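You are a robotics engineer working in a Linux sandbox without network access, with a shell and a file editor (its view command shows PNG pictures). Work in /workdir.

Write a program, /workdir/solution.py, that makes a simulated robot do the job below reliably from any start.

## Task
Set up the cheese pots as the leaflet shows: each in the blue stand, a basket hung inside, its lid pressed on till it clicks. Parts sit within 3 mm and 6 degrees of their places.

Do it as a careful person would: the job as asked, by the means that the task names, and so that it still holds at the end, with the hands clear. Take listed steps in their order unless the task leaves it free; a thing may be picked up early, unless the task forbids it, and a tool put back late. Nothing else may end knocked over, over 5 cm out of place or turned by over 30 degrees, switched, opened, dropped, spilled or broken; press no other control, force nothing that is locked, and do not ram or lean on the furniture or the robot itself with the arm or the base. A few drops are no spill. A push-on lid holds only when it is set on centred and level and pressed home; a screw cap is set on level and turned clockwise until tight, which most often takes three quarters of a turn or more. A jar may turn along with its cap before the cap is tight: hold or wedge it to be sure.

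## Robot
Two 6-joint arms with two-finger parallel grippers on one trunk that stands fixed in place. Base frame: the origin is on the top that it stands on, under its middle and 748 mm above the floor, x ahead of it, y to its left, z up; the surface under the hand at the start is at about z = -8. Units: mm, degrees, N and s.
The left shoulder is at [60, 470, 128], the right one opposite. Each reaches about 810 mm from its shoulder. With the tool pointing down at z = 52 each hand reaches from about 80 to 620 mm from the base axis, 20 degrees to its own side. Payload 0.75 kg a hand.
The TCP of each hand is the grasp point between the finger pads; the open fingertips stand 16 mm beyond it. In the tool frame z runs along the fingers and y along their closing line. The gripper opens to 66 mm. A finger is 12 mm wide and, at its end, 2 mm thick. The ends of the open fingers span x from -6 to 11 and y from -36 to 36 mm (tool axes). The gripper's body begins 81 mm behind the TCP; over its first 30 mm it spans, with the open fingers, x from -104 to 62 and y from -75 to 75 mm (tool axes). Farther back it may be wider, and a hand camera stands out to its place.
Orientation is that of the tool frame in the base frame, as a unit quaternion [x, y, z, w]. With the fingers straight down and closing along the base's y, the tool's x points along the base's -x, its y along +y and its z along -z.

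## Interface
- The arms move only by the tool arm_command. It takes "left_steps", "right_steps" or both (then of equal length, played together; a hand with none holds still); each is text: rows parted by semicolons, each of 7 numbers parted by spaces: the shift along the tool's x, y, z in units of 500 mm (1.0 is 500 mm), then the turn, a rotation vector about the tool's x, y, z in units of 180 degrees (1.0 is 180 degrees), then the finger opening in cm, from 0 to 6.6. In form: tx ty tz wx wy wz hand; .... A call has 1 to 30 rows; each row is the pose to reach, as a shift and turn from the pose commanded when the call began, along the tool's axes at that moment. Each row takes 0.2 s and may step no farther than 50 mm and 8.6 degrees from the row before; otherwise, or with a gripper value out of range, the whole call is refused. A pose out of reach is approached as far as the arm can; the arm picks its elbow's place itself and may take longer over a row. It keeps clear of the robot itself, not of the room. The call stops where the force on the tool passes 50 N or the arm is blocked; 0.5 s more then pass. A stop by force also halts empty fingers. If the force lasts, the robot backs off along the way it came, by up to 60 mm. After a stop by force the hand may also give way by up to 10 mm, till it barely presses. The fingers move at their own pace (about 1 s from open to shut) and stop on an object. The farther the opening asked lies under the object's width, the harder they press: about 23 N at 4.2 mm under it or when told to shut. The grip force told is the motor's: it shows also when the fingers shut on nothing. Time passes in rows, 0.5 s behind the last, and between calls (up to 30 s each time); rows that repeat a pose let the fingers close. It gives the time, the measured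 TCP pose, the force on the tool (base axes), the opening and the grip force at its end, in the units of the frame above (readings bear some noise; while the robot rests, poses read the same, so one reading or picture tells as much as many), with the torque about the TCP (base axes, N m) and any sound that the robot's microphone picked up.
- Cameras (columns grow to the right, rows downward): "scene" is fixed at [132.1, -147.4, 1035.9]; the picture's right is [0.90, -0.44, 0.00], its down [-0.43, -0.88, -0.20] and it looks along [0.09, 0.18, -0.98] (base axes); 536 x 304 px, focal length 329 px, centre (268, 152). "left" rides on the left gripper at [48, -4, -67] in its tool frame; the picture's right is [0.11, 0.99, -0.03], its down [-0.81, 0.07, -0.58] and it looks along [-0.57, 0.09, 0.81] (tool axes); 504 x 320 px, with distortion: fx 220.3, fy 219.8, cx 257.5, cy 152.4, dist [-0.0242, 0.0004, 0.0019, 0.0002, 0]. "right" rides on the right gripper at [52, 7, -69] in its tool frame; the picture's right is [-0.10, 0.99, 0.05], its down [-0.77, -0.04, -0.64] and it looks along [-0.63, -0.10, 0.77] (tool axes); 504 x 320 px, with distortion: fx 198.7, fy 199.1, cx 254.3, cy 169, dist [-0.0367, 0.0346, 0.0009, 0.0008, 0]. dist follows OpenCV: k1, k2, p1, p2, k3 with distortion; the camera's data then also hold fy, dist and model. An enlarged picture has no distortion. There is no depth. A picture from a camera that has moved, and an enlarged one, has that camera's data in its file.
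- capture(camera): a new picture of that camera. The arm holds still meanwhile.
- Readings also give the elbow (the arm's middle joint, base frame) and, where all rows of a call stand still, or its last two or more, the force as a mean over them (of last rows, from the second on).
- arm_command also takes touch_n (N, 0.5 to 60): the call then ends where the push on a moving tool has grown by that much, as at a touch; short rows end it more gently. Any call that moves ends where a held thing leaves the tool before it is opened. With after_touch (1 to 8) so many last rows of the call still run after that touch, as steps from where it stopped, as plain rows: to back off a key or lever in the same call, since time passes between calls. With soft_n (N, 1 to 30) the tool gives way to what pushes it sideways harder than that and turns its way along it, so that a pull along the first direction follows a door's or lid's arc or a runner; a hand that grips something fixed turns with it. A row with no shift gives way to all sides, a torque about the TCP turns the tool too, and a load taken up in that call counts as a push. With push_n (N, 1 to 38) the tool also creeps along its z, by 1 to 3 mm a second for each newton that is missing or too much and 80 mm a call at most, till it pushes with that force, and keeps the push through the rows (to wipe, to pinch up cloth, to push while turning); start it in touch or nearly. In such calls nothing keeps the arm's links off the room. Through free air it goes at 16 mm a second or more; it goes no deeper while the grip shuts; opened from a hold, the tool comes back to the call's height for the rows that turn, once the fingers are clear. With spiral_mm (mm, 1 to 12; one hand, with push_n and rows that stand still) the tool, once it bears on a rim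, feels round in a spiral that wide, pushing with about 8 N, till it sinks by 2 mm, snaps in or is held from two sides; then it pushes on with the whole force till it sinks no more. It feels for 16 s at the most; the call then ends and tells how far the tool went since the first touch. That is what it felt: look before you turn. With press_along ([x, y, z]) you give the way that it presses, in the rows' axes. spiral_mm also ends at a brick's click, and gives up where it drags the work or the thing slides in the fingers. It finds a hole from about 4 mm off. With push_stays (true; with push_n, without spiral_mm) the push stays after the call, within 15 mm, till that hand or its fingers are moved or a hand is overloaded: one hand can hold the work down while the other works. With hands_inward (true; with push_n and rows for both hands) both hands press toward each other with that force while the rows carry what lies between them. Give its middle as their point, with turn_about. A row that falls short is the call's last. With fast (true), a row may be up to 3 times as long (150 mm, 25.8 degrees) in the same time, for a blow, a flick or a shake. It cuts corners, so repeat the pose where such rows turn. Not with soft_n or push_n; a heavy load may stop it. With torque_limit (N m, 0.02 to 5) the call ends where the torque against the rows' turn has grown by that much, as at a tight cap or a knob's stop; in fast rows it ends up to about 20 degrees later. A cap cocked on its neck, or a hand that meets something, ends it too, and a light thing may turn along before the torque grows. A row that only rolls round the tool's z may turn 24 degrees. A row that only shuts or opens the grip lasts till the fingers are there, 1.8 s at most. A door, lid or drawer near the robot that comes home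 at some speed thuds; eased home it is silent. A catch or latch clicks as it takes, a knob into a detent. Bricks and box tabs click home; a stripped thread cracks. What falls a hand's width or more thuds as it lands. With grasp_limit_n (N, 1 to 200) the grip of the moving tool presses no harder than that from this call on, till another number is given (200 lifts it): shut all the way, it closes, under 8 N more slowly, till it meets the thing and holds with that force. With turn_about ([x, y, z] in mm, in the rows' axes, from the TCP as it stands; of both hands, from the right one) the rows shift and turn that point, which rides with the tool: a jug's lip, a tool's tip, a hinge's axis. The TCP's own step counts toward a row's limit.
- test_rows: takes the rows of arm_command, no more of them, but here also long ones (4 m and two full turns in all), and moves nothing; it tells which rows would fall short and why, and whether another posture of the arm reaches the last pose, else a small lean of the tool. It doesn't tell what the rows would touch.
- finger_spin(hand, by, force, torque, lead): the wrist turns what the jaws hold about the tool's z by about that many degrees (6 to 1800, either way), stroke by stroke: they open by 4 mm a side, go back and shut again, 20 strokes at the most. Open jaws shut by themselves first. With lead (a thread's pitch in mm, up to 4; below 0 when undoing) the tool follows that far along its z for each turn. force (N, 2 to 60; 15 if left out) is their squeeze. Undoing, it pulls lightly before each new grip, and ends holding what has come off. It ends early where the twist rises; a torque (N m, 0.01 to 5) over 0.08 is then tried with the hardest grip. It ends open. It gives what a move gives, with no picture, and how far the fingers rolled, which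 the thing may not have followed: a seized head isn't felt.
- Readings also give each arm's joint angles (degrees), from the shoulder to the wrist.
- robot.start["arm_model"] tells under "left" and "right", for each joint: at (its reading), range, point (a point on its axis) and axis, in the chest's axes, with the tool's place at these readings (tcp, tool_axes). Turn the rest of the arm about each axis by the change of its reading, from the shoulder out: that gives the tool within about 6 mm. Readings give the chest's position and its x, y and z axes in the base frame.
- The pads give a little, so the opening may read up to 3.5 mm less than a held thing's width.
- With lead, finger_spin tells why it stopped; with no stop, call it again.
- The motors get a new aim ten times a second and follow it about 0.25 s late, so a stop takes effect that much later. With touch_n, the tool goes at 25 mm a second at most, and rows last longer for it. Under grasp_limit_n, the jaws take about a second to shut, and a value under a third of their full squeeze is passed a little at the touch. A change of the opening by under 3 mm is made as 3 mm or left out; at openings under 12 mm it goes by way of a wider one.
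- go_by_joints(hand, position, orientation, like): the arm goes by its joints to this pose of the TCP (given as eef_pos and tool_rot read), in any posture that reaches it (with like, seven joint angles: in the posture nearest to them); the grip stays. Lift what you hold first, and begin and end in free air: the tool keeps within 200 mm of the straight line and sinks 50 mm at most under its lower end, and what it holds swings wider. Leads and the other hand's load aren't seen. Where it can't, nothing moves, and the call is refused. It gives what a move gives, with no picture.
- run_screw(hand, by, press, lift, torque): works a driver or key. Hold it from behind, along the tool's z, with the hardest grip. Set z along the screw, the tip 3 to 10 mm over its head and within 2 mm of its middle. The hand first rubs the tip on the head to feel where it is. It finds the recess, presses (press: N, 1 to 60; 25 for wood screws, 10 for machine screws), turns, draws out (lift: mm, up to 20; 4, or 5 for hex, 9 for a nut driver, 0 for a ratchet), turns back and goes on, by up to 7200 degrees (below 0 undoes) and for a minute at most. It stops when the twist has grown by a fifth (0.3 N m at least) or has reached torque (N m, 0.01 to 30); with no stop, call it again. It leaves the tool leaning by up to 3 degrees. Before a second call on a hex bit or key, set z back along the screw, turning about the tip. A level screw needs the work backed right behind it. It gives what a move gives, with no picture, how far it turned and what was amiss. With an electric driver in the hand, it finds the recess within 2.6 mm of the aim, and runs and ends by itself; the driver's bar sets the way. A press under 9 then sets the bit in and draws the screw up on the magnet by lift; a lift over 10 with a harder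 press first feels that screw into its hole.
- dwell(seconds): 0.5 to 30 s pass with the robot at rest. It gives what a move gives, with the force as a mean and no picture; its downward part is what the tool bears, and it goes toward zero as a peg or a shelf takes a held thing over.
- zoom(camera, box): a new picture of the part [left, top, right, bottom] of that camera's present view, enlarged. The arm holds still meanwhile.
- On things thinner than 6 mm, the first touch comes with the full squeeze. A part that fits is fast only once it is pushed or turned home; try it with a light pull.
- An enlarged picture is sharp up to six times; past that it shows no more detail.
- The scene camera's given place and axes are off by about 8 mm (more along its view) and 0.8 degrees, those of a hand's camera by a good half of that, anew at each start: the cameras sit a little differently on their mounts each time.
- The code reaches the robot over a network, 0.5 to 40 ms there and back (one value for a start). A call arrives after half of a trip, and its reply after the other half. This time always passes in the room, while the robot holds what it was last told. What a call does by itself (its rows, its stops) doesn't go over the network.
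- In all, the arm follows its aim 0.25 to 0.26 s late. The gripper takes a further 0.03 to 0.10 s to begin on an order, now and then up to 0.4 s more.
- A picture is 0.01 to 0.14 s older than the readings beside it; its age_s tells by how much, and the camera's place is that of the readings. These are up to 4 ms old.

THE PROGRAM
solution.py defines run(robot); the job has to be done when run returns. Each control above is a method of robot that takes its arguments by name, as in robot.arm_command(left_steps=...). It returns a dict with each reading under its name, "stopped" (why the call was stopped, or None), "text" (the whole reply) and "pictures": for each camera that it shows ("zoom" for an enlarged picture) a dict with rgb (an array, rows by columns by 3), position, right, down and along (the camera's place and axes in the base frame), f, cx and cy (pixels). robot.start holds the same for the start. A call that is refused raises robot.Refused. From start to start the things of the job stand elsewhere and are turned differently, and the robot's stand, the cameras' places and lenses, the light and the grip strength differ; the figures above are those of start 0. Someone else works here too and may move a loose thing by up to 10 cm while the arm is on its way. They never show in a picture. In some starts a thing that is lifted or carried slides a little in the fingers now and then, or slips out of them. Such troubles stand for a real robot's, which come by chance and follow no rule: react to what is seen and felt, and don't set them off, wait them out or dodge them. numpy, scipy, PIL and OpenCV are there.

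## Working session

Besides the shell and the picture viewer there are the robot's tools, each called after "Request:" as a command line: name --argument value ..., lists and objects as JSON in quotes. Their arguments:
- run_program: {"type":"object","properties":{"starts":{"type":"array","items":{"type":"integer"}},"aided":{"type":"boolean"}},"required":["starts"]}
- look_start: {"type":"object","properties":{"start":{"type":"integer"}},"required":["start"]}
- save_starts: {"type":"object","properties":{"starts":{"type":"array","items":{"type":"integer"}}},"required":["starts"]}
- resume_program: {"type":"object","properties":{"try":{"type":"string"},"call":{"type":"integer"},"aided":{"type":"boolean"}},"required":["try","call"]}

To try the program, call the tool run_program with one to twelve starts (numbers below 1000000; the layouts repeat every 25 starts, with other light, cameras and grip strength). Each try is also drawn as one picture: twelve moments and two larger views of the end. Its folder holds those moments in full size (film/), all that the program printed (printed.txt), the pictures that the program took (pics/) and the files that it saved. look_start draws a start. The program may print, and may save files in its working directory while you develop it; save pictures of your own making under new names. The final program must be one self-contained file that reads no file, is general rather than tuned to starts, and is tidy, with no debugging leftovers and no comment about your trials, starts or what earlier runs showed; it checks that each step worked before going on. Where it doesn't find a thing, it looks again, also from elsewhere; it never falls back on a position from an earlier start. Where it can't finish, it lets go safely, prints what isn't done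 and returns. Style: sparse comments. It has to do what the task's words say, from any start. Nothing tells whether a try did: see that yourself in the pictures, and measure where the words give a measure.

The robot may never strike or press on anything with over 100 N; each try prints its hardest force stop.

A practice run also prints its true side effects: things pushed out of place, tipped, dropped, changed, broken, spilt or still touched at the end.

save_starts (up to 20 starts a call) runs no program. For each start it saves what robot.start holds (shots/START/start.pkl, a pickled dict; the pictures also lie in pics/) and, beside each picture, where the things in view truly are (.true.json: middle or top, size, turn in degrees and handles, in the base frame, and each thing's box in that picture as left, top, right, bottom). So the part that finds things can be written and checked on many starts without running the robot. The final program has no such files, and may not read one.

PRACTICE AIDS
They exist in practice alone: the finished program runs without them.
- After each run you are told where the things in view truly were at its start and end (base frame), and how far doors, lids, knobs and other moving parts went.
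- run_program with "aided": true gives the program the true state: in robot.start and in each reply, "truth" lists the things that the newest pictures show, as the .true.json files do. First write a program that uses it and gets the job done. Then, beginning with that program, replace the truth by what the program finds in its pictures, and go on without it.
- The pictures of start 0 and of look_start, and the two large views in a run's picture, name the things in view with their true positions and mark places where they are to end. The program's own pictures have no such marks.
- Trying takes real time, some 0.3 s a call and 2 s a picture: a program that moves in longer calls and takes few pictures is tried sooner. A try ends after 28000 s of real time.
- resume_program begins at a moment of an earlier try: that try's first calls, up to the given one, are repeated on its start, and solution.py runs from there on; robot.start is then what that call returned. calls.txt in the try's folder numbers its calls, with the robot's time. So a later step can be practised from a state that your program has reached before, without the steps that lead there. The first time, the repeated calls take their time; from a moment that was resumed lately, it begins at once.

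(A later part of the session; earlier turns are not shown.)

```bash
cd /workdir/dev; cat src/3_sight.py src/4_world.py
```

```text
def sample(image, pixels, how=cv2.INTER_LINEAR):
    return cv2.remap(image, pixels.astype(np.float32), None, how, borderMode=cv2.BORDER_REPLICATE)


def band(values, where, reach, inner, outer):
    """The mean of a map between two distances round each cell, and the share of that band in sight."""
    kernel = np.clip(np.minimum(reach - inner, outer - reach) / View.CELL + 0.5, 0, 1)
    total, share = (cv2.filter2D(np.float32(layer), -1, kernel / kernel.sum()) for layer in (values * where, where))
    return total / np.maximum(share, 1e-3), share


def patch(radius):
    cells = int(radius / View.CELL)
    steps = View.CELL * np.arange(-cells, cells + 1)
    return np.dstack(np.meshgrid(steps, steps, [0.0]))


def summits(maps, apart, least=0.3):
    """The peaks of a pile of score maps as (score, map, place), the best first."""
    best = np.float32(np.max(maps, axis=0))
    peaks = (best > least) & (best == cv2.dilate(best, np.ones(patch(apart).shape[:2], np.uint8)))
    return sorted(zip(best[peaks], np.argmax(maps, axis=0)[peaks], View.GRID[peaks]), key=lambda peak: -peak[0])


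class Camera:
    """A hand camera: its lens, its place on the tool and its colour cast."""

    # One finger in the tool frame, measured from its pad: three sharp edges and all that it covers.
    FINGER_EDGES = [((6.5, 0.1, 16), (-3.4, 0.1, 16)), ((12.6, 15.8, -15), (6.5, 1.6, 16)),
                    ((-3.4, 0.1, 16), (-14.3, 3.1, -15))]
    FINGER = np.array([(-45, 12, -100), (-31.7, 7.8, -64.6), (-14.3, 3.1, -15), (-3.4, 0.1, 16),
                       (6.5, 0.1, 16), (6.5, 1.6, 16), (12.6, 15.8, -15), (14.4, 20, -24.3),
                       (20, 150, -24.3), (-45, 150, -100)])

    def __init__(self, picture, tool):
        self.shape = picture["rgb"].shape[:2]
        self.focal = np.array([picture["f"], picture.get("fy", picture["f"])])
        self.centre = np.array([picture["cx"], picture["cy"]]) - 0.5
        self.lens = np.array(picture.get("dist", np.zeros(5)))
        axes = Rotation.from_matrix(np.c_[picture["right"], picture["down"], picture["along"]])
        self.mount = inv(tool) @ frame(picture["position"], axes.as_matrix())
        self.cast = np.zeros(3, np.float32)

    def project(self, points):
        """Pixels of points that are given in the tool frame."""
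        local = (points - self.mount[:3, 3]) @ self.mount[:3, :3]
        depth = np.maximum(local[..., 2], 1)
        x, y = local[..., 0] / depth, local[..., 1] / depth
        k1, k2, p1, p2, k3 = self.lens
        r2 = np.minimum(x * x + y * y, 3.2)
        gain = 1 + r2 * (k1 + r2 * (k2 + r2 * k3)) + 2 * (p1 * y + p2 * x) * (r2 < 3.2)
        return np.stack([x * gain + p2 * r2, y * gain + p1 * r2], -1) * self.focal + self.centre

    def trace(self, points, tangents):
        """Pixels and outward normals of edge samples."""
        pixels = self.project(points)
        normals = (self.project(points + 0.1 * tangents) - pixels)[..., ::-1] * [-1, 1]
        return pixels, normals / (norm(normals, axis=-1, keepdims=True) + 1e-12)

    def clear(self, opening):
        """The part of the picture that the fingers leave free."""
        mask = np.zeros(self.shape, np.uint8)
        mask[1:-1, 1:-1] = 1
        rim = np.vstack([stroke(a, b, 12)[:, :3] for a, b in zip(self.FINGER, self.FINGER[1:])])
        for side in (1, -1):
            pixels = self.project((rim + [0, opening / 2, 0]) * [1, side, 1])
            cv2.fillPoly(mask, [pixels.round().astype(np.int32)], 0)
        return cv2.erode(mask, np.ones((7, 7), np.uint8))

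    def calibrate(self, views):
        """Takes the camera's true place from the open fingers, and its cast from the grey table."""
        grey = np.mean([view.image.mean(axis=2) for view in views], axis=0)
        edges = np.vstack([stroke(*(np.add(edge, [0, views[0].opening / 2, 0]) * [1, side, 1])[::side], 14)
                           for edge in self.FINGER_EDGES for side in (1, -1)])
        for reach, step, gap in ((15, 1.5, 3.5), (3, 0.5, 1.5), (0.6, 0.1, 1.0)):
            shifts = np.array(list(itertools.product(np.arange(-reach, reach + 0.01, step), repeat=3)))
            pixels, normals = self.trace(edges[:, :3] - shifts[:, None], edges[:, 3:6])
            contrast = sample(grey, pixels + gap * normals) - sample(grey, pixels - gap * normals)
            self.mount[:3, 3] += shifts[np.argmax(np.tanh(1.5 * contrast).sum(axis=1))]
        table = (abs(View.GRID[..., :2] - [250, 0]) < [250, 400]).all(axis=2)
        laid = [view.overhead(view.image, view.arm.forward(view.q), 0) for view in views]
        colours = np.vstack([image[seen & table] for image, seen in laid])
        self.cast = np.median(colours - colours.mean(axis=1, keepdims=True), axis=0)


class View:
    """One picture, with the arm's readings at that moment."""

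    CELL = 3.0
    GRID = np.dstack(np.meshgrid(np.arange(-210, 720, CELL), np.arange(-660, 660, CELL), [0.0]))
    OFFSETS = np.arange(-24, 24.1, 0.5)

    def __init__(self, arm, rgb):
        self.arm, self.camera, self.q, self.opening = arm, arm.camera, arm.q, arm.width
        self.image = np.log(rgb.astype(np.float32) + 25)
        vivid = 2 * self.image - self.image.mean(axis=2, keepdims=True)
        self.slopes = [cv2.Sobel(vivid, -1, *order) / 4 for order in ((1, 0), (0, 1))]

    @cached_property
    def clear(self):
        return self.camera.clear(self.opening)

    @cached_property
    def tones(self):
        """For each kind of thing, how much each pixel looks like it."""
        red, green, blue = cv2.split(cv2.GaussianBlur(self.image, (0, 0), 0.7) - self.camera.cast)
        glare = np.exp(2.5 * np.clip(blue - np.median(blue[self.clear > 0]), 0, 0.35))
        return {"stand": np.clip(glare * np.minimum(blue - red, 4 * (blue - green)) / 0.1 - 0.5, 0, 1),
                "pot": np.clip(np.minimum(2 * (red - green), red - blue) / 0.25 - 0.3, 0, 1),
                "lid": np.clip((green - np.maximum(red, blue)) / 0.15 - 0.3, 0, 1),
                "basket": 2 * np.minimum(np.minimum(red, green), blue)}

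    @cached_property
    def lattice(self):
        """How much each pixel's surroundings look like a basket's slotted wall."""
        grey = self.image.mean(axis=2)
        slots = cv2.morphologyEx(grey, cv2.MORPH_BLACKHAT, np.ones((7, 7), np.uint8)) * self.clear
        slots *= grey + slots > np.median(grey[self.clear > 0]) - 0.25
        return cv2.morphologyEx(np.clip(slots / 0.1 - 1, 0, 1), cv2.MORPH_CLOSE, np.ones((13, 13), np.uint8))

    def shows(self, pixels):
        return sample(self.clear, pixels, cv2.INTER_NEAREST) > 0

    def edges(self, pixels, normals):
        """Offsets and strengths of the edges that cross each sample's normal squarely."""
        line = pixels[:, None] + self.OFFSETS[:, None] * normals[:, None]
        dx, dy = (sample(slope, line, cv2.INTER_CUBIC) for slope in self.slopes)
        nx, ny = normals.T[:, :, None, None]
        across, along = norm(dx * nx + dy * ny, axis=2), norm(dx * ny - dy * nx, axis=2)
        before, after = np.roll(across, 1, axis=1), np.roll(across, -1, axis=1)
        peaks = (across > before) & (across >= after) & self.shows(line)
        peaks[:, [0, -1]] = False
        offsets = self.OFFSETS + peaks * 0.25 * (after - before) / np.maximum(2 * across - before - after, 1e-6)
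        return offsets, peaks * np.maximum(across - along, 0)

    def overhead(self, image, tool, height):
        """The image laid on a level plane, and where on that plane it is of use."""
        offset = self.GRID + UP * height - apply(tool, self.camera.mount[:3, 3])
        pixels = self.camera.project(apply(inv(tool), self.GRID + UP * height))
        steep = norm(offset[..., :2], axis=2) < -1.9 * offset[..., 2]
        return sample(image, pixels), self.shows(pixels) & steep

    def spot(self, kind, tool, scale):
        """Likely poses of upright things of one kind, with their scores, the best first."""
        top, seen = self.overhead(self.tones[kind], tool, scale * HEIGHT[kind])
        foot, foot_seen = self.overhead(self.tones[kind], tool, 0)
        beside = np.minimum(top, foot)
        if kind == "lid":  # The leaflet shows lids too, on blue.
            beside += 1.5 * self.overhead(self.tones["stand"], tool, scale * HEIGHT[kind])[0]
        radius = scale * RADIUS[kind]
        yaws, scores = np.arange(0, 90, 5 if kind == "stand" else 90) * DEG, []
        for yaw in yaws:
            reach = spread(kind, patch(1.6 * radius) @ rz(yaw)) - radius
            inside, share = band(top, seen, reach, -6 if kind == "basket" else -12, -1)
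            outside, outer_share = band(beside, seen & foot_seen, reach, 2, 10)
            score = inside - outside
            if kind == "basket":
                score = np.minimum(score, inside - band(top, seen, reach, -30, -9)[0])
            scores.append(score * np.clip(np.minimum(share, outer_share) / 0.3 - 1.3, 0, 1))
        return [(score, frame(place, rz(yaws[i]))) for score, i, place in summits(scores, 1.6 * radius)]


MAST = [[(52, 0), (52, 45)], [(34, 45), (34, 400)]]


def nudge(step):
    """The pose of a small shift (mm) and turn (degrees)."""
    return frame(step[:3], turn(step[3:] * DEG))


def best_start(slopes, cov, pull, search):
    """Searches the loosest directions of a fit; gives the edges' shifts and their remaining doubt."""
    values, vectors = np.linalg.eigh(cov)
    ways, sizes, _ = np.linalg.svd(slopes @ vectors * np.sqrt(values.clip(0)), full_matrices=False)
    ways, sizes = ways * sizes, sizes[:6] / np.sqrt(len(pull))
    blurred = cv2.GaussianBlur(cv2.dilate(np.float32(pull), np.ones((1, 5))), (11, 1), 2)
    blurred[:, [0, -1]] = 0
    chance, best = np.random.default_rng(0), np.zeros((1, 6))
    for step in (20, 5, 3, 2, 1) if search else ():
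        scatter = chance.normal(size=(1500, 6)) * np.minimum(step / sizes, 2)
        trials = np.vstack([best, best[chance.integers(len(best), size=1500)] + scatter])
        columns = (2 * (trials @ ways[:, :6].T - View.OFFSETS[0]) + 0.5).astype(int).clip(0, len(View.OFFSETS) - 1)
        scores = blurred[np.arange(len(pull)), columns].mean(axis=1) * np.exp(-0.008 * np.sum(trials**2, axis=1))
        best = trials[np.argsort(-scores)[:30]]
    return ways[:, :6] @ best[0], (1.5 + norm(ways[:, 6:], axis=1)).clip(None, 6)


class Body:
    """A thing of the job. Its parent is the stand, an arm, or None on the table."""

    def __init__(self, kind, slot):
        self.kind, self.slot = kind, slot
        self.parent, self.base, self.hole = None, np.eye(4), None
        self.trust, self.sure, self.shunted, self.pressed = 0, False, False, False
        # In the last view: how many outline samples were in sight, their share, and how many met an edge.
        self.count, self.share, self.support = 0, 0.0, 0.0


class World:
    """A Kalman filter over the things' places, their common size and the arms' reading errors.

    Its frame is the robot's base frame, moved up or down so that the table lies at z = 0.
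    """

    FLEX = [1.5] * 6 + [0.5] * 3 + [2.0] * 3 + [0.6] * 3
    HALO = [0.25] * 4
    PLAY = np.array([0.9] * 3 + [0.3] * 3)
    LOOSE = {"stand": [30, 30, 0, 0, 0, 10], **dict.fromkeys(PIECES, [4, 4, 0, 0, 0, 0])}

    ATTITUDES = [rz(yaw * DEG) @ ry(tilt * DEG) for tilt, step in ((0, 360), (35, 60), (90, 30), (145, 60), (180, 360))
                 for yaw in range(0, 360, step)]

    def __init__(self, arms):
        self.state, self.cov = np.zeros(0), np.zeros((0, 0))
        self.common = self.extend([0.05, 6.0])
        self.state[self.common] = 1.0, 4.0
        self.halo = dict(zip(RADIUS, self.extend(self.HALO)))
        self.flex = {arm: self.extend(self.FLEX) for arm in arms}
        self.play = {arm: self.extend(self.PLAY) for arm in arms}
        self.last = {arm: arm.q for arm in arms}
        self.stand, self.bodies = self.create("stand", np.eye(4)), []

    @property
    def scale(self):
        return self.state[0]

    def extend(self, sigmas):
        self.state = np.r_[self.state, np.zeros(len(sigmas))]
        self.cov = block_diag(self.cov, np.diag(np.square(sigmas)))
        return np.arange(len(self.state) - len(sigmas), len(self.state))

    def fade(self, slot, keep, sigmas):
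        self.state[slot] *= keep
        self.cov[slot] *= keep
        self.cov[:, slot] *= keep
        self.cov[slot, slot] += (1 - keep**2) * np.square(sigmas)

    def put(self, body, pose, sigmas, parent=None):
        """Forgets where a body was, and takes it to be about at this pose."""
        body.parent, body.base = parent, np.eye(4)
        self.fade(body.slot, 0, sigmas)
        body.base = inv(self.pose(body)) @ pose
        return body

    def loosen(self, body, sigmas):
        self.cov[body.slot, body.slot] += np.square(sigmas)

    def create(self, kind, pose):
        return self.put(Body(kind, self.extend(np.zeros(6))), pose, self.LOOSE[kind])

    def keep(self, arm, q):
        return np.exp(-norm(q - self.last[arm]) / (30 * DEG))

    def tool(self, arm, q=None):
        """Where the tool truly is when the joints read q."""
        q = arm.q if q is None else q
        flex = self.state[self.flex[arm]]
        bent = q + flex[:6] * DEG
        bent[[1, 2, 4]] += flex[6:9] * arm.sag(q)[[1, 2, 4]]
        slack = flex[9:] + self.keep(arm, q) * self.state[self.play[arm]]
        return raised(arm.forward(bent), self.state[1]) @ nudge(slack)

    def reading(self, arm, pose):
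        """The pose that the arm has to read for its tool to be truly at `pose`."""
        read = pose
        for _ in range(3):
            q = arm.inverse(read)
            read = pose @ inv(self.tool(arm, q)) @ arm.forward(q)
        return read

    def pose(self, body):
        local = body.base @ nudge(self.state[body.slot])
        if isinstance(body.parent, Arm):
            return self.tool(body.parent) @ local
        return self.pose(body.parent) @ local if body.parent else local

    def place(self, body):
        return self.pose(body)[:3, 3]

    def hole(self, index, height):
        return apply(self.pose(self.stand), self.scale * (HOLES[index] + height * UP))

    def stack(self, *holes):
        return [body for body in self.bodies if body.hole in holes]

    def centre(self, body):
        return apply(self.pose(body), UP * self.scale * HEIGHT[body.kind] / 2)

    def shell(self, body):
        return apply(self.pose(body), self.scale * hull(body.kind))

    def beside(self, body, point):
        """How far a point lies outside a body's footprint."""
        offset = (point - self.centre(body)) @ rz(bearing(self.pose(body)[:, 0]))
        return spread(body.kind, offset) - self.scale * RADIUS[body.kind]

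    def rest(self, body, pose):
        """Takes a part to lie loose at about this pose."""
        if pose[2, 2] > np.cos(10 * DEG) and pose[2, 3] < 5:
            self.put(body, frame(pose[:3, 3] * [1, 1, 0]), self.LOOSE[body.kind])
        else:
            self.put(body, pose, [3, 3, 3, 4, 4, 0])

    def admit(self, body, trust):
        body.trust = trust
        self.bodies = [other for other in self.bodies if not self.rivals(body, other)] + [body]

    def visible(self, view, body):
        """The samples of a body's outline that a view should show, and their share of all."""
        tool, pose = self.tool(view.arm, view.q), self.pose(body)
        eye = apply(tool, view.camera.mount[:3, 3])
        edges = outline(body.kind, apply(inv(pose), eye) / self.scale)
        points = apply(pose, self.scale * edges[:, :3])
        shown = view.shows(view.camera.project(apply(inv(tool), points))[None])[0]
        shown &= norm(points - eye, axis=1) < 700
        for piece in MAST:
            shown &= ~behind(piece, eye, points, 4)
        for other in self.bodies:
            if other is not body and shown.any() and not self.rivals(body, other):
                back, margin = inv(self.pose(other)) / self.scale, -0.3 if other.parent is body else 1.5
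                shown &= ~hides(other.kind, apply(back, eye), apply(back, points), margin)
        return edges[shown], shown.mean()

    def rivals(self, body, other):
        """Whether two loose things claim the same spot."""
        if body.parent or other.parent or "stand" in (body.kind, other.kind):
            return body.kind == other.kind == "stand"
        return norm(self.centre(body) - self.centre(other)) < 40 * self.scale

    def linearise(self, view, samples):
        """Pixels, normals and noise of edge samples, and how the state's slots move them."""
        def locate(ahead):
            back = inv(self.tool(view.arm, view.q))
            return np.vstack([apply(back @ self.pose(body), self.scale * (edges[:, :3] + ahead * edges[:, 3:6]))
                              for body, edges in samples.items()])

        points = locate(0)
        pixels, normals = view.camera.trace(points, locate(1) - points)
        halos = np.hstack([[self.halo[body.kind]] * len(edges) for body, edges in samples.items()])
        slots = np.unique(np.hstack([self.common, halos, self.flex[view.arm], self.play[view.arm]]
                                    + [body.slot for body in (self.stand, *samples)]))
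        slots, slopes = slots[self.cov[slots, slots] > 0], []
        for slot in slots:
            self.state[slot] += 1e-3
            moved = view.camera.project(locate(0)) - pixels
            self.state[slot] -= 1e-3
            slopes.append(np.sum(moved * normals, axis=1) / 1e-3 + (halos == slot))
        widths = np.hstack([edges[:, 6] for edges in samples.values()])
        noise = np.hypot(0.45, widths * view.camera.focal[0] / norm(points - view.camera.mount[:3, 3], axis=1))
        return pixels + self.state[halos, None] * normals, normals, noise, slots, np.transpose(slopes)

    def gain(self, slots, slopes, weights):
        weighted = slopes.T * weights
        mixed = np.eye(len(slots)) + weighted @ slopes @ self.cov[np.ix_(slots, slots)]
        return self.cov[:, slots] @ inv(mixed) @ weighted

    def tighten(self, gain, slots, slopes):
        cov = self.cov - gain @ slopes @ self.cov[slots]
        self.cov = (cov + cov.T) / 2

    def fit(self, view, bodies):
        """Pulls the bodies' outlines onto the picture's edges, and notes how well each is borne out."""
        prior = self.state.copy()
        for widths in ((1.5, 1.2, 1.0, 0.8, 0.6), (0.8, 0.6, 0.4, 0.3, 0.2), (0.2, 0.1, 0, 0)):
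            samples = {}
            for body in bodies:
                edges, body.share = self.visible(view, body)
                body.count, body.support = len(edges), 0.0
                if len(edges) >= 8:
                    samples[body] = edges
            counts = [len(edges) for edges in samples.values()]
            if sum(counts) < 24:
                self.state = prior
                return
            pixels, normals, noise, slots, slopes = self.linearise(view, samples)
            offsets, strengths = view.edges(pixels, normals)
            worth = np.minimum(1, 2 / np.sqrt(np.repeat(counts, counts))) / noise**2
            rows, pull = np.arange(len(noise)), np.tanh(strengths / 0.25)
            so_far = slopes @ (self.state - prior)[slots]
            shift, leeway = best_start(slopes, self.cov[np.ix_(slots, slots)], pull, widths[0] > 1)
            for width in widths:
                window = np.hypot(1.5 * noise, width * leeway)[:, None]
                fits = pull * np.exp(-0.5 * ((offsets - shift[:, None]) / window) ** 2)
                chosen = fits.argmax(axis=1)
                gain = self.gain(slots, slopes, worth * fits[rows, chosen])
                change = gain @ (offsets[rows, chosen] + so_far)
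                shift = slopes @ change[slots] - so_far
            self.state = prior + change
        self.tighten(gain, slots, slopes)
        hits = ((strengths > 0.08) & (abs(offsets - shift[:, None]) < 2 * noise[:, None])).any(axis=1)
        for body, own in zip(samples, np.split(hits, np.cumsum(counts))):
            body.support = own.mean()

    def register(self, view, bodies, least=0.5):
        """Learns from those of the bodies that the picture bears out, and returns them."""
        while bodies:
            before = self.state.copy(), self.cov
            self.fit(view, bodies)
            tried = [body for body in bodies if body.support > 0]
            bodies = [body for body in tried if body.support > least]
            if len(bodies) == len(tried):
                break
            self.state, self.cov = before
        return bodies

    def follow(self, view, body, sigmas):
        """Whether a body that was not found in its place is found near it."""
        before = self.cov.copy()
        self.loosen(body, sigmas)
        found = self.register(view, [body], 0.65)
        if not found:
            self.cov = before
        return bool(found)

    def arrive(self, view):
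        self.fade(self.play[view.arm], min(self.keep(view.arm, view.q), 0.98), self.PLAY)
        self.fade(list(self.halo.values()), 0.9, self.HALO)
        self.last[view.arm] = view.q

    def observe(self, view):
        """Updates the known things from a view, and takes in those that are new or have moved."""
        self.arrive(view)
        seen = self.register(view, self.bodies)
        for body in self.bodies:
            if body.share > 0.5:
                body.trust = min(body.trust + 1, 3) if body in seen else body.trust - (body.support < 0.4)
        fresh = []
        for kind in PIECES:
            for _, pose in view.spot(kind, self.tool(view.arm, view.q), self.scale)[:8]:
                if all(self.beside(body, pose[:3, 3]) > 15 for body in seen + [self.stand]):
                    fresh.append(self.create(kind, pose))
        for body in self.register(view, fresh, 0.66):
            if body.share > 0.5:
                self.admit(body, 1)
        self.bodies = [body for body in self.bodies if body.trust > 0 or body.parent or body is self.stand]
        return seen

    def blobs(self, views, kind):
        """Places that look like a kind of part although no known part accounts for them, the best first."""
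        strays = {view: (view.lattice if kind == "basket" else view.tones[kind]).copy() for view in views}
        for view, body in itertools.product(views, self.bodies):
            if body.kind == kind and body.sure and self.visible(view, body)[1] > 0:
                pixels = view.camera.project(apply(inv(self.tool(view.arm, view.q)), self.shell(body)))
                cv2.fillConvexPoly(strays[view], cv2.convexHull(pixels.round().astype(np.int32)), 0)
        levels, scores = (12, 28, 45, 62, 80, 100), []
        reach = spread(kind, patch(64)) - self.scale * RADIUS[kind]
        for level in levels:
            laid, seen = np.array([view.overhead(stray, self.tool(view.arm, view.q), level)
                                   for view, stray in strays.items()]).swapaxes(0, 1)
            agreed = np.where(seen, laid, 1).min(axis=0)
            inside, share = band(agreed, seen.mean(axis=0), reach, -40, -4)
            score = (inside - band(agreed, seen.mean(axis=0), reach, 16, 28)[0]) * np.clip(share / 0.7, 0, 1)
            scores.append(score * ((self.beside(self.stand, View.GRID) < 10) | (level < 30)))
        return [place + UP * levels[i] for _, i, place in summits(scores, 45)]

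    def locate(self, views, kind, point):
        """The part that the views show near a point, whichever way up it lies, or None."""
        body, trials = self.create(kind, np.eye(4)), []
        before = self.state, self.cov, self.last
        for axes in self.ATTITUDES:
            self.state, self.cov, self.last = (item.copy() for item in before)
            self.put(body, frame(point, axes) @ frame(-UP * self.scale * HEIGHT[kind] / 2), [9, 9, 9, 14, 14, 0])
            hits, count = 0, 1
            for view in views:
                self.arrive(view)
                self.fit(view, [body])
                hits, count = hits + body.support * body.count, count + body.count
            if hits > 0.68 * count and self.shell(body)[:, 2].min() > -15:
                trials.append((hits - 0.6 * count, self.pose(body)))
            dbg('   trial', axes[:, 2], '->', self.centre(body), self.pose(body)[:3, 2], hits / count, hits - 0.6 * count)
        self.state, self.cov, self.last = before
        if not trials:
            return None
        self.rest(body, max(trials, key=lambda trial: trial[0])[1])
        return body

    def tie(self, view, body, pose, size):
        """Roughly matches a body to where it seems to be, at a pose in the tool frame."""
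        edges = outline(body.kind, apply(inv(pose), view.camera.mount[:3, 3]) / size)
        seeming = view.camera.project(apply(pose, size * edges[:, :3]))
        for _ in range(3):
            pixels, normals, _, slots, slopes = self.linearise(view, {body: edges})
            gain = self.gain(slots, slopes, view.shows(seeming[None])[0] / (12 * len(edges)))
            self.state = self.state + gain @ np.sum((seeming - pixels) * normals, axis=1)
            self.tighten(gain, slots, slopes)

    def find_stand(self, views, anew):
        """Finds the stand in the view that shows it best, either anew or as the other arm knows it."""
        found = []
        for view, size in itertools.product(views, (0.88, 0.94, 1.0, 1.06, 1.12)):
            tool = self.tool(view.arm, view.q)
            found += [(score, view, tool, pose, size) for score, pose in view.spot("stand", tool, size)]
        for _, view, tool, pose, size in sorted(found, key=lambda item: -item[0])[:8]:
            before = self.state.copy(), self.cov.copy(), self.stand.base
            yaw = bearing((inv(pose) @ self.pose(self.stand))[:3, 0])
            pose = pose @ frame(0, rz(round(yaw / (90 * DEG)) * 90 * DEG))
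            if anew:
                self.put(self.stand, pose, self.LOOSE["stand"])
            self.arrive(view)
            self.tie(view, self.stand, inv(tool) @ pose, size)
            if self.register(view, [self.stand], 0.75):
                return True
            self.state, self.cov, self.stand.base = before
        return False
```

```bash
cd /workdir/dev; cat src/5_plan.py
```

```text
PINCH = np.array([1.0, 0.0, 11.0])
PINCH_HEIGHT = {"pot": 41.0, "basket": 45.0, "lid": 13.0}
SEAT = {"pot": 10.3, "basket": 32.3, "lid": 64.3}
BRINK = {"pot": 28.0, "basket": 72.3, "lid": 82.3}

Hold = namedtuple("Hold", "cost arm pose yaw")
Move = namedtuple("Move", "cost part hold hole yaw")


def cheapest(options):
    return min(options, key=lambda option: option[0])


def pinch_pose(point, yaw, pitch):
    """The tool pose that pinches at a point, the fingers leaning by `pitch` toward `yaw`."""
    return frame(point, rz(yaw) @ ry(np.pi - pitch)) @ frame(-PINCH)


def squared(pose, yaw):
    """A round part's pose once the fingers have shut on it across `yaw`."""
    return frame(pose[:3, 3], rz(yaw) @ ry(lean(pose[:3, 2], yaw)))


def vantage(arm, inward, reach, height, pitch):
    """A tool pose by its bearing and distance from the shoulder; angles in degrees."""
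    yaw = -arm.side * inward * DEG
    return frame(arm.shoulder * [1, 1, 0] + reach * heading(yaw) + height * UP, rz(yaw) @ ry(np.pi - pitch * DEG))


class Planner:
    """Chooses holds, places and paths that keep clear of the things on the table."""

    # Balls (x, y, z, radius) round one finger, measured from its pad, and round the gripper's body.
    FINGER = np.array([(1.5, 2, 11, 5), (0.5, 4, 1, 7), (-1, 8, -14, 11), (-5, 12, -35, 18), (-8, 14, -60, 25)])
    HAND = np.array([(52, 0, -76, 22), (40, 0, -105, 25), (0, 50, -105, 28), (0, -50, -105, 28),
                     (-35, 0, -115, 35), (-75, 0, -128, 32), (0, 0, -160, 45), (0, 0, -200, 45)])
    # Angles between the fingers and a part's axis, and what they cost in accuracy.
    SLANTS = np.array([-20, -10, 0, 8, 15, 21, 27, 33, 39, 45]) * DEG
    AWKWARD = 1.6 * (SLANTS / (15 * DEG)) ** 2 + 2 * (SLANTS / (24 * DEG)) ** 6
    SKEWS = np.array([0, 20, -20, 40, -40, 65, -65, 90, -90]) * DEG
    # Tilts in degrees at which a part may be set down, and their costs.
    RESTS = {0: 0, 10: 2, -10: 2, 20: 8, -20: 8, 90: 25, -90: 25}
    RELAY = 25

    def __init__(self, world, arms):
        self.world, self.arms = world, arms
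        self.ground = [(0, 0)]

    def vouch(self, body):
        """Counts a thing as real, and so the table round it as free of the leaflet."""
        body.sure = True
        x, y, _ = self.world.centre(body)
        self.ground.append((x + (140 if body.kind == "stand" else 40), y))

    def obstacles(self, skip=()):
        """Columns of: whether square, pose from the world, radius and height."""
        world = self.world
        posts = [(0, 0, 5000, 0), (0, 0, 52, 45), (0, 0, 34, 900), (-50, 0, 34, 900)]
        posts += [(*arm.shoulder[:2], *size) for arm in self.arms for size in ((62, 90), (50, 170))]
        shapes = [(False, frame([-x, -y, 100]), radius, height + 100) for x, y, radius, height in posts]
        shapes += [(b is world.stand, inv(world.pose(b)), world.scale * RADIUS[b.kind], world.scale * HEIGHT[b.kind])
                   for b in world.bodies if b not in skip and not isinstance(b.parent, Arm)]
        return [np.array(column) for column in zip(*shapes)]

    def balls(self, arm, pose, load=()):
        finger = self.FINGER + [0, arm.OPEN / 2, 0, 0]
        own = np.vstack([finger, finger * [1, -1, 1, 1], self.HAND, *load])
        q = arm.inverse(pose)
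        forearm = np.outer([60, 120, 180], rz(q[0]) @ ry(q[1] + q[2]) @ -UP) + apply(pose, [0, 0, -arm.hand])
        return np.vstack([apply(pose, own[:, :3]), forearm]), np.r_[own[:, 3], 35, 35, 35]

    @staticmethod
    def clearance(centres, radii, obstacles):
        square, back, radius, height = obstacles
        local = np.einsum("kij,nj->nki", back[:, :3, :3], centres) + back[:, :3, 3]
        across = np.where(square, spread("stand", local), spread("pot", local)) - radius
        along = abs(local[..., 2] - height / 2) - height / 2
        return np.min(np.hypot(across.clip(0), along.clip(0)).min(axis=1) - radii)

    def overhang(self, centres, radii):
        """How far balls reach toward the leaflet, which leans back somewhere beyond the things found."""
        limit = max(x - 0.3 * abs(y - centres[0, 1]) for x, y in self.ground)
        return np.max(centres[:, 0] - 0.5 * centres[:, 2] + 1.1 * radii) - max(limit, 280)

    def cost(self, arm, point, yaw, pitch, obstacles):
        """How risky it is to pinch at a point in this way."""
        pose = pinch_pose(point, yaw, pitch)
        if abs(pitch) > 56 * DEG or not (arm.reaches(pose) and arm.reaches(raised(pose, 135 - point[2]))):
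            return np.inf
        balls = self.balls(arm, pose)
        gap = self.clearance(*balls, obstacles)
        if gap <= 0:
            return np.inf
        skew = abs(wrapped(yaw - bearing(point - arm.shoulder)))
        return ((pitch / (30 * DEG)) ** 2 + skew / (30 * DEG) + max(0, 10 - gap) ** 2 / 3
                + max(0, self.overhang(*balls) + 12) / 5)

    def holds(self, arm, point, skip, axis=UP, slants=SLANTS):
        """For each slant, the best way to pinch a part with this axis at a point."""
        obstacles = self.obstacles(skip)
        yaws = [*(bearing(point - arm.shoulder) + self.SKEWS), bearing(axis), bearing(-axis)]
        ways = [[(yaw, wrapped(slant - lean(axis, yaw))) for yaw in yaws if abs(axis @ rz(yaw)[:, 1]) < 0.08]
                for slant in slants]
        return [cheapest(Hold(self.cost(arm, point, *way, obstacles), arm, pinch_pose(point, *way), way[0])
                         for way in choice) for choice in ways]

    def moves(self, parts, holes):
        """The easiest way to share loose parts among open holes; a move without a hole goes by the table."""
        world, kind, options = self.world, parts[0].kind, {}
        grip = UP * world.scale * PINCH_HEIGHT[kind]
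        for arm in self.arms:
            puts = {hole: self.holds(arm, world.hole(hole, SEAT[kind]) + grip, world.stack(hole)) for hole in holes}
            for part in parts:
                pose = world.pose(part)
                # A part that is askew in its place stays with that place: it may be fast to the others there.
                own = [hole for hole in holes if norm(pose[:3, 3] - world.hole(hole, SEAT[kind])) < 35]
                picks = self.holds(arm, apply(pose, grip), [part, *world.stack(*own)], pose[:3, 2])
                for hole in holes:
                    options.setdefault((part, hole), []).extend(
                        Move(extra + pick.cost + put.cost + 500 * (hole not in (own or holes)), part, pick, hole, put.yaw)
                        for extra, pick, put in zip(self.AWKWARD, picks, puts[hole]))
        for (part, _), moves in options.items():
            pick = cheapest(move.hold for move in moves)
            moves.append(Move(min(pick.cost + self.RELAY + 200 * part.shunted, 400), part, pick, None, None))
        return min(([cheapest(options[pair]) for pair in zip(parts, order)] for order in itertools.permutations(holes)),
                   key=lambda moves: sum(move.cost for move in moves))

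    def clearings(self, part):
        """Free spots on the table with their costs; the best have room and suit both arms."""
        obstacles = [column[1:] for column in self.obstacles([part])]
        found = []
        for x, y in itertools.product(range(80, 441, 30), range(-330, 331, 30)):
            spot = np.array([[x, y, 0.0]])
            room = min(self.clearance(spot, 30, obstacles), 15 - self.overhang(spot, 30))
            far = max(norm((spot[0] - arm.shoulder)[:2]) for arm in self.arms)
            if room > 15:
                found.append(((max(0, 45 - room) / 10) ** 2 + max(0, far - 520) / 25, spot[0]))
        return sorted(found, key=lambda option: option[0])

    def berth(self, part, arm, grip, clearings, limit=np.inf):
        """The cost and pose of the best place to set down a part; `grip` is the tool's pose on the part."""
        obstacles, best = self.obstacles([part]), (limit, None)
        for (tilt, extra), (price, spot), skew in itertools.product(self.RESTS.items(), clearings, self.SKEWS[:5]):
            pitch = wrapped(-lean(-grip[:3, 2], 0) - tilt * DEG)
            if extra + price + (pitch / (30 * DEG)) ** 2 >= best[0] or abs(pitch) > 56 * DEG:
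                continue
            yaw = bearing(spot - arm.shoulder) + skew
            axes = rz(yaw) @ ry(tilt * DEG)
            shell = self.world.scale * hull(part.kind) @ axes.T
            pose = frame(spot - [*(shell.min(axis=0) + shell.max(axis=0))[:2] / 2, shell[:, 2].min()], axes)
            cost = extra + price + self.cost(arm, apply(pose @ grip, PINCH), yaw, pitch, obstacles)
            if abs(tilt) == 90:
                cost += self.cost(arm, spot + UP * pose[2, 3], yaw, -tilt / 2 * DEG, obstacles)
            best = cheapest([best, (cost, pose)])
        return best

    def shunt(self, part):
        """The cost and hold of the best way to move a part to a free spot, turning it toward upright."""
        world, clearings = self.world, self.clearings(part)
        pose = world.pose(part)
        points = [apply(pose, UP * world.scale * PINCH_HEIGHT[part.kind])]
        if pose[2, 2] < 0.7:
            points += [apply(pose, UP * world.scale * HEIGHT[part.kind] * 0.38), world.centre(part) + 8 * UP]
        holds = [(hold.cost + extra, hold) for point, extra in zip(points, (0, 2, 20)) for arm in self.arms
                 for hold in self.holds(arm, point, [part], pose[:3, 2], np.arange(-180, 180, 7.5) * DEG)]
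        best = np.inf, None
        for cost, hold in sorted(holds, key=lambda option: option[0]):
            if cost < best[0]:
                grip = inv(squared(pose, hold.yaw)) @ hold.pose
                more, place = self.berth(part, hold.arm, grip, clearings, best[0] - cost)
                best = best if place is None else (cost + more, hold)
        return best

    def lookout(self, arm, point, back=130, height=230, aside=0):
        """A safe pose from which the camera looks down on a point."""
        offset = (point - arm.shoulder)[:2]
        inward = (aside / max(norm(offset), 250) - arm.side * bearing(offset)) / DEG
        for reach in np.arange(np.clip(norm(offset) - back, 200, 480), 180, -15):
            pitch = np.arctan2(norm(offset) - reach + 50, height + 70) / DEG - 26
            pose = vantage(arm, inward, reach, height, np.clip(pitch, -18, 25))
            balls = self.balls(arm, pose)
            if arm.reaches(pose) and self.clearance(*balls, self.obstacles()) > 25 and self.overhang(*balls) < -10:
                break
        return pose

    def path(self, arm, start, end, load=()):
        """Poses that lead up, across and down, as low as is safe and round the camera mast."""
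        def sidestep(pose, front, tuck):
            poses, offset = [pose], (pose[:3, 3] - arm.shoulder) * [1, 1, 0]
            if norm(offset) > 420 and pose[0, 3] < front:
                poses.append(frame([front - pose[0, 3], 0, 0]) @ pose)
                offset[0] += front - pose[0, 3]
            if norm(offset) > tuck:
                poses.append(frame(offset * (tuck / norm(offset) - 1)) @ poses[-1])
            return poses

        obstacles, options = self.obstacles(), []
        for tuck, front, rise in itertools.product((900, 340, 250), (0, 140), range(0, 121, 15)):
            height = max(start[2, 3], end[2, 3]) + rise
            out, back = (sidestep(raised(pose, height - pose[2, 3]), front, tuck) for pose in (start, end))
            corners = out + back[::-1]
            joints = [arm.inverse(pose) for pose in corners]
            gaps = [self.clearance(*self.balls(arm, arm.forward(arm.between(a, b, share)), load), obstacles)
                    for a, b in zip(joints, joints[1:]) for share in np.linspace(0, 1, 24)]
            options.append((round(max(0, 14 - min(gaps)) / 2), corners, min(gaps)))
            if options[-1][0] == 0:
                break
        dbg('path gap', cheapest(options)[2], len(options))
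        poses = [start, *cheapest(options)[1], end]
        return [b for a, b in zip(poses, poses[1:]) if norm(a - b) > 1e-6]
```

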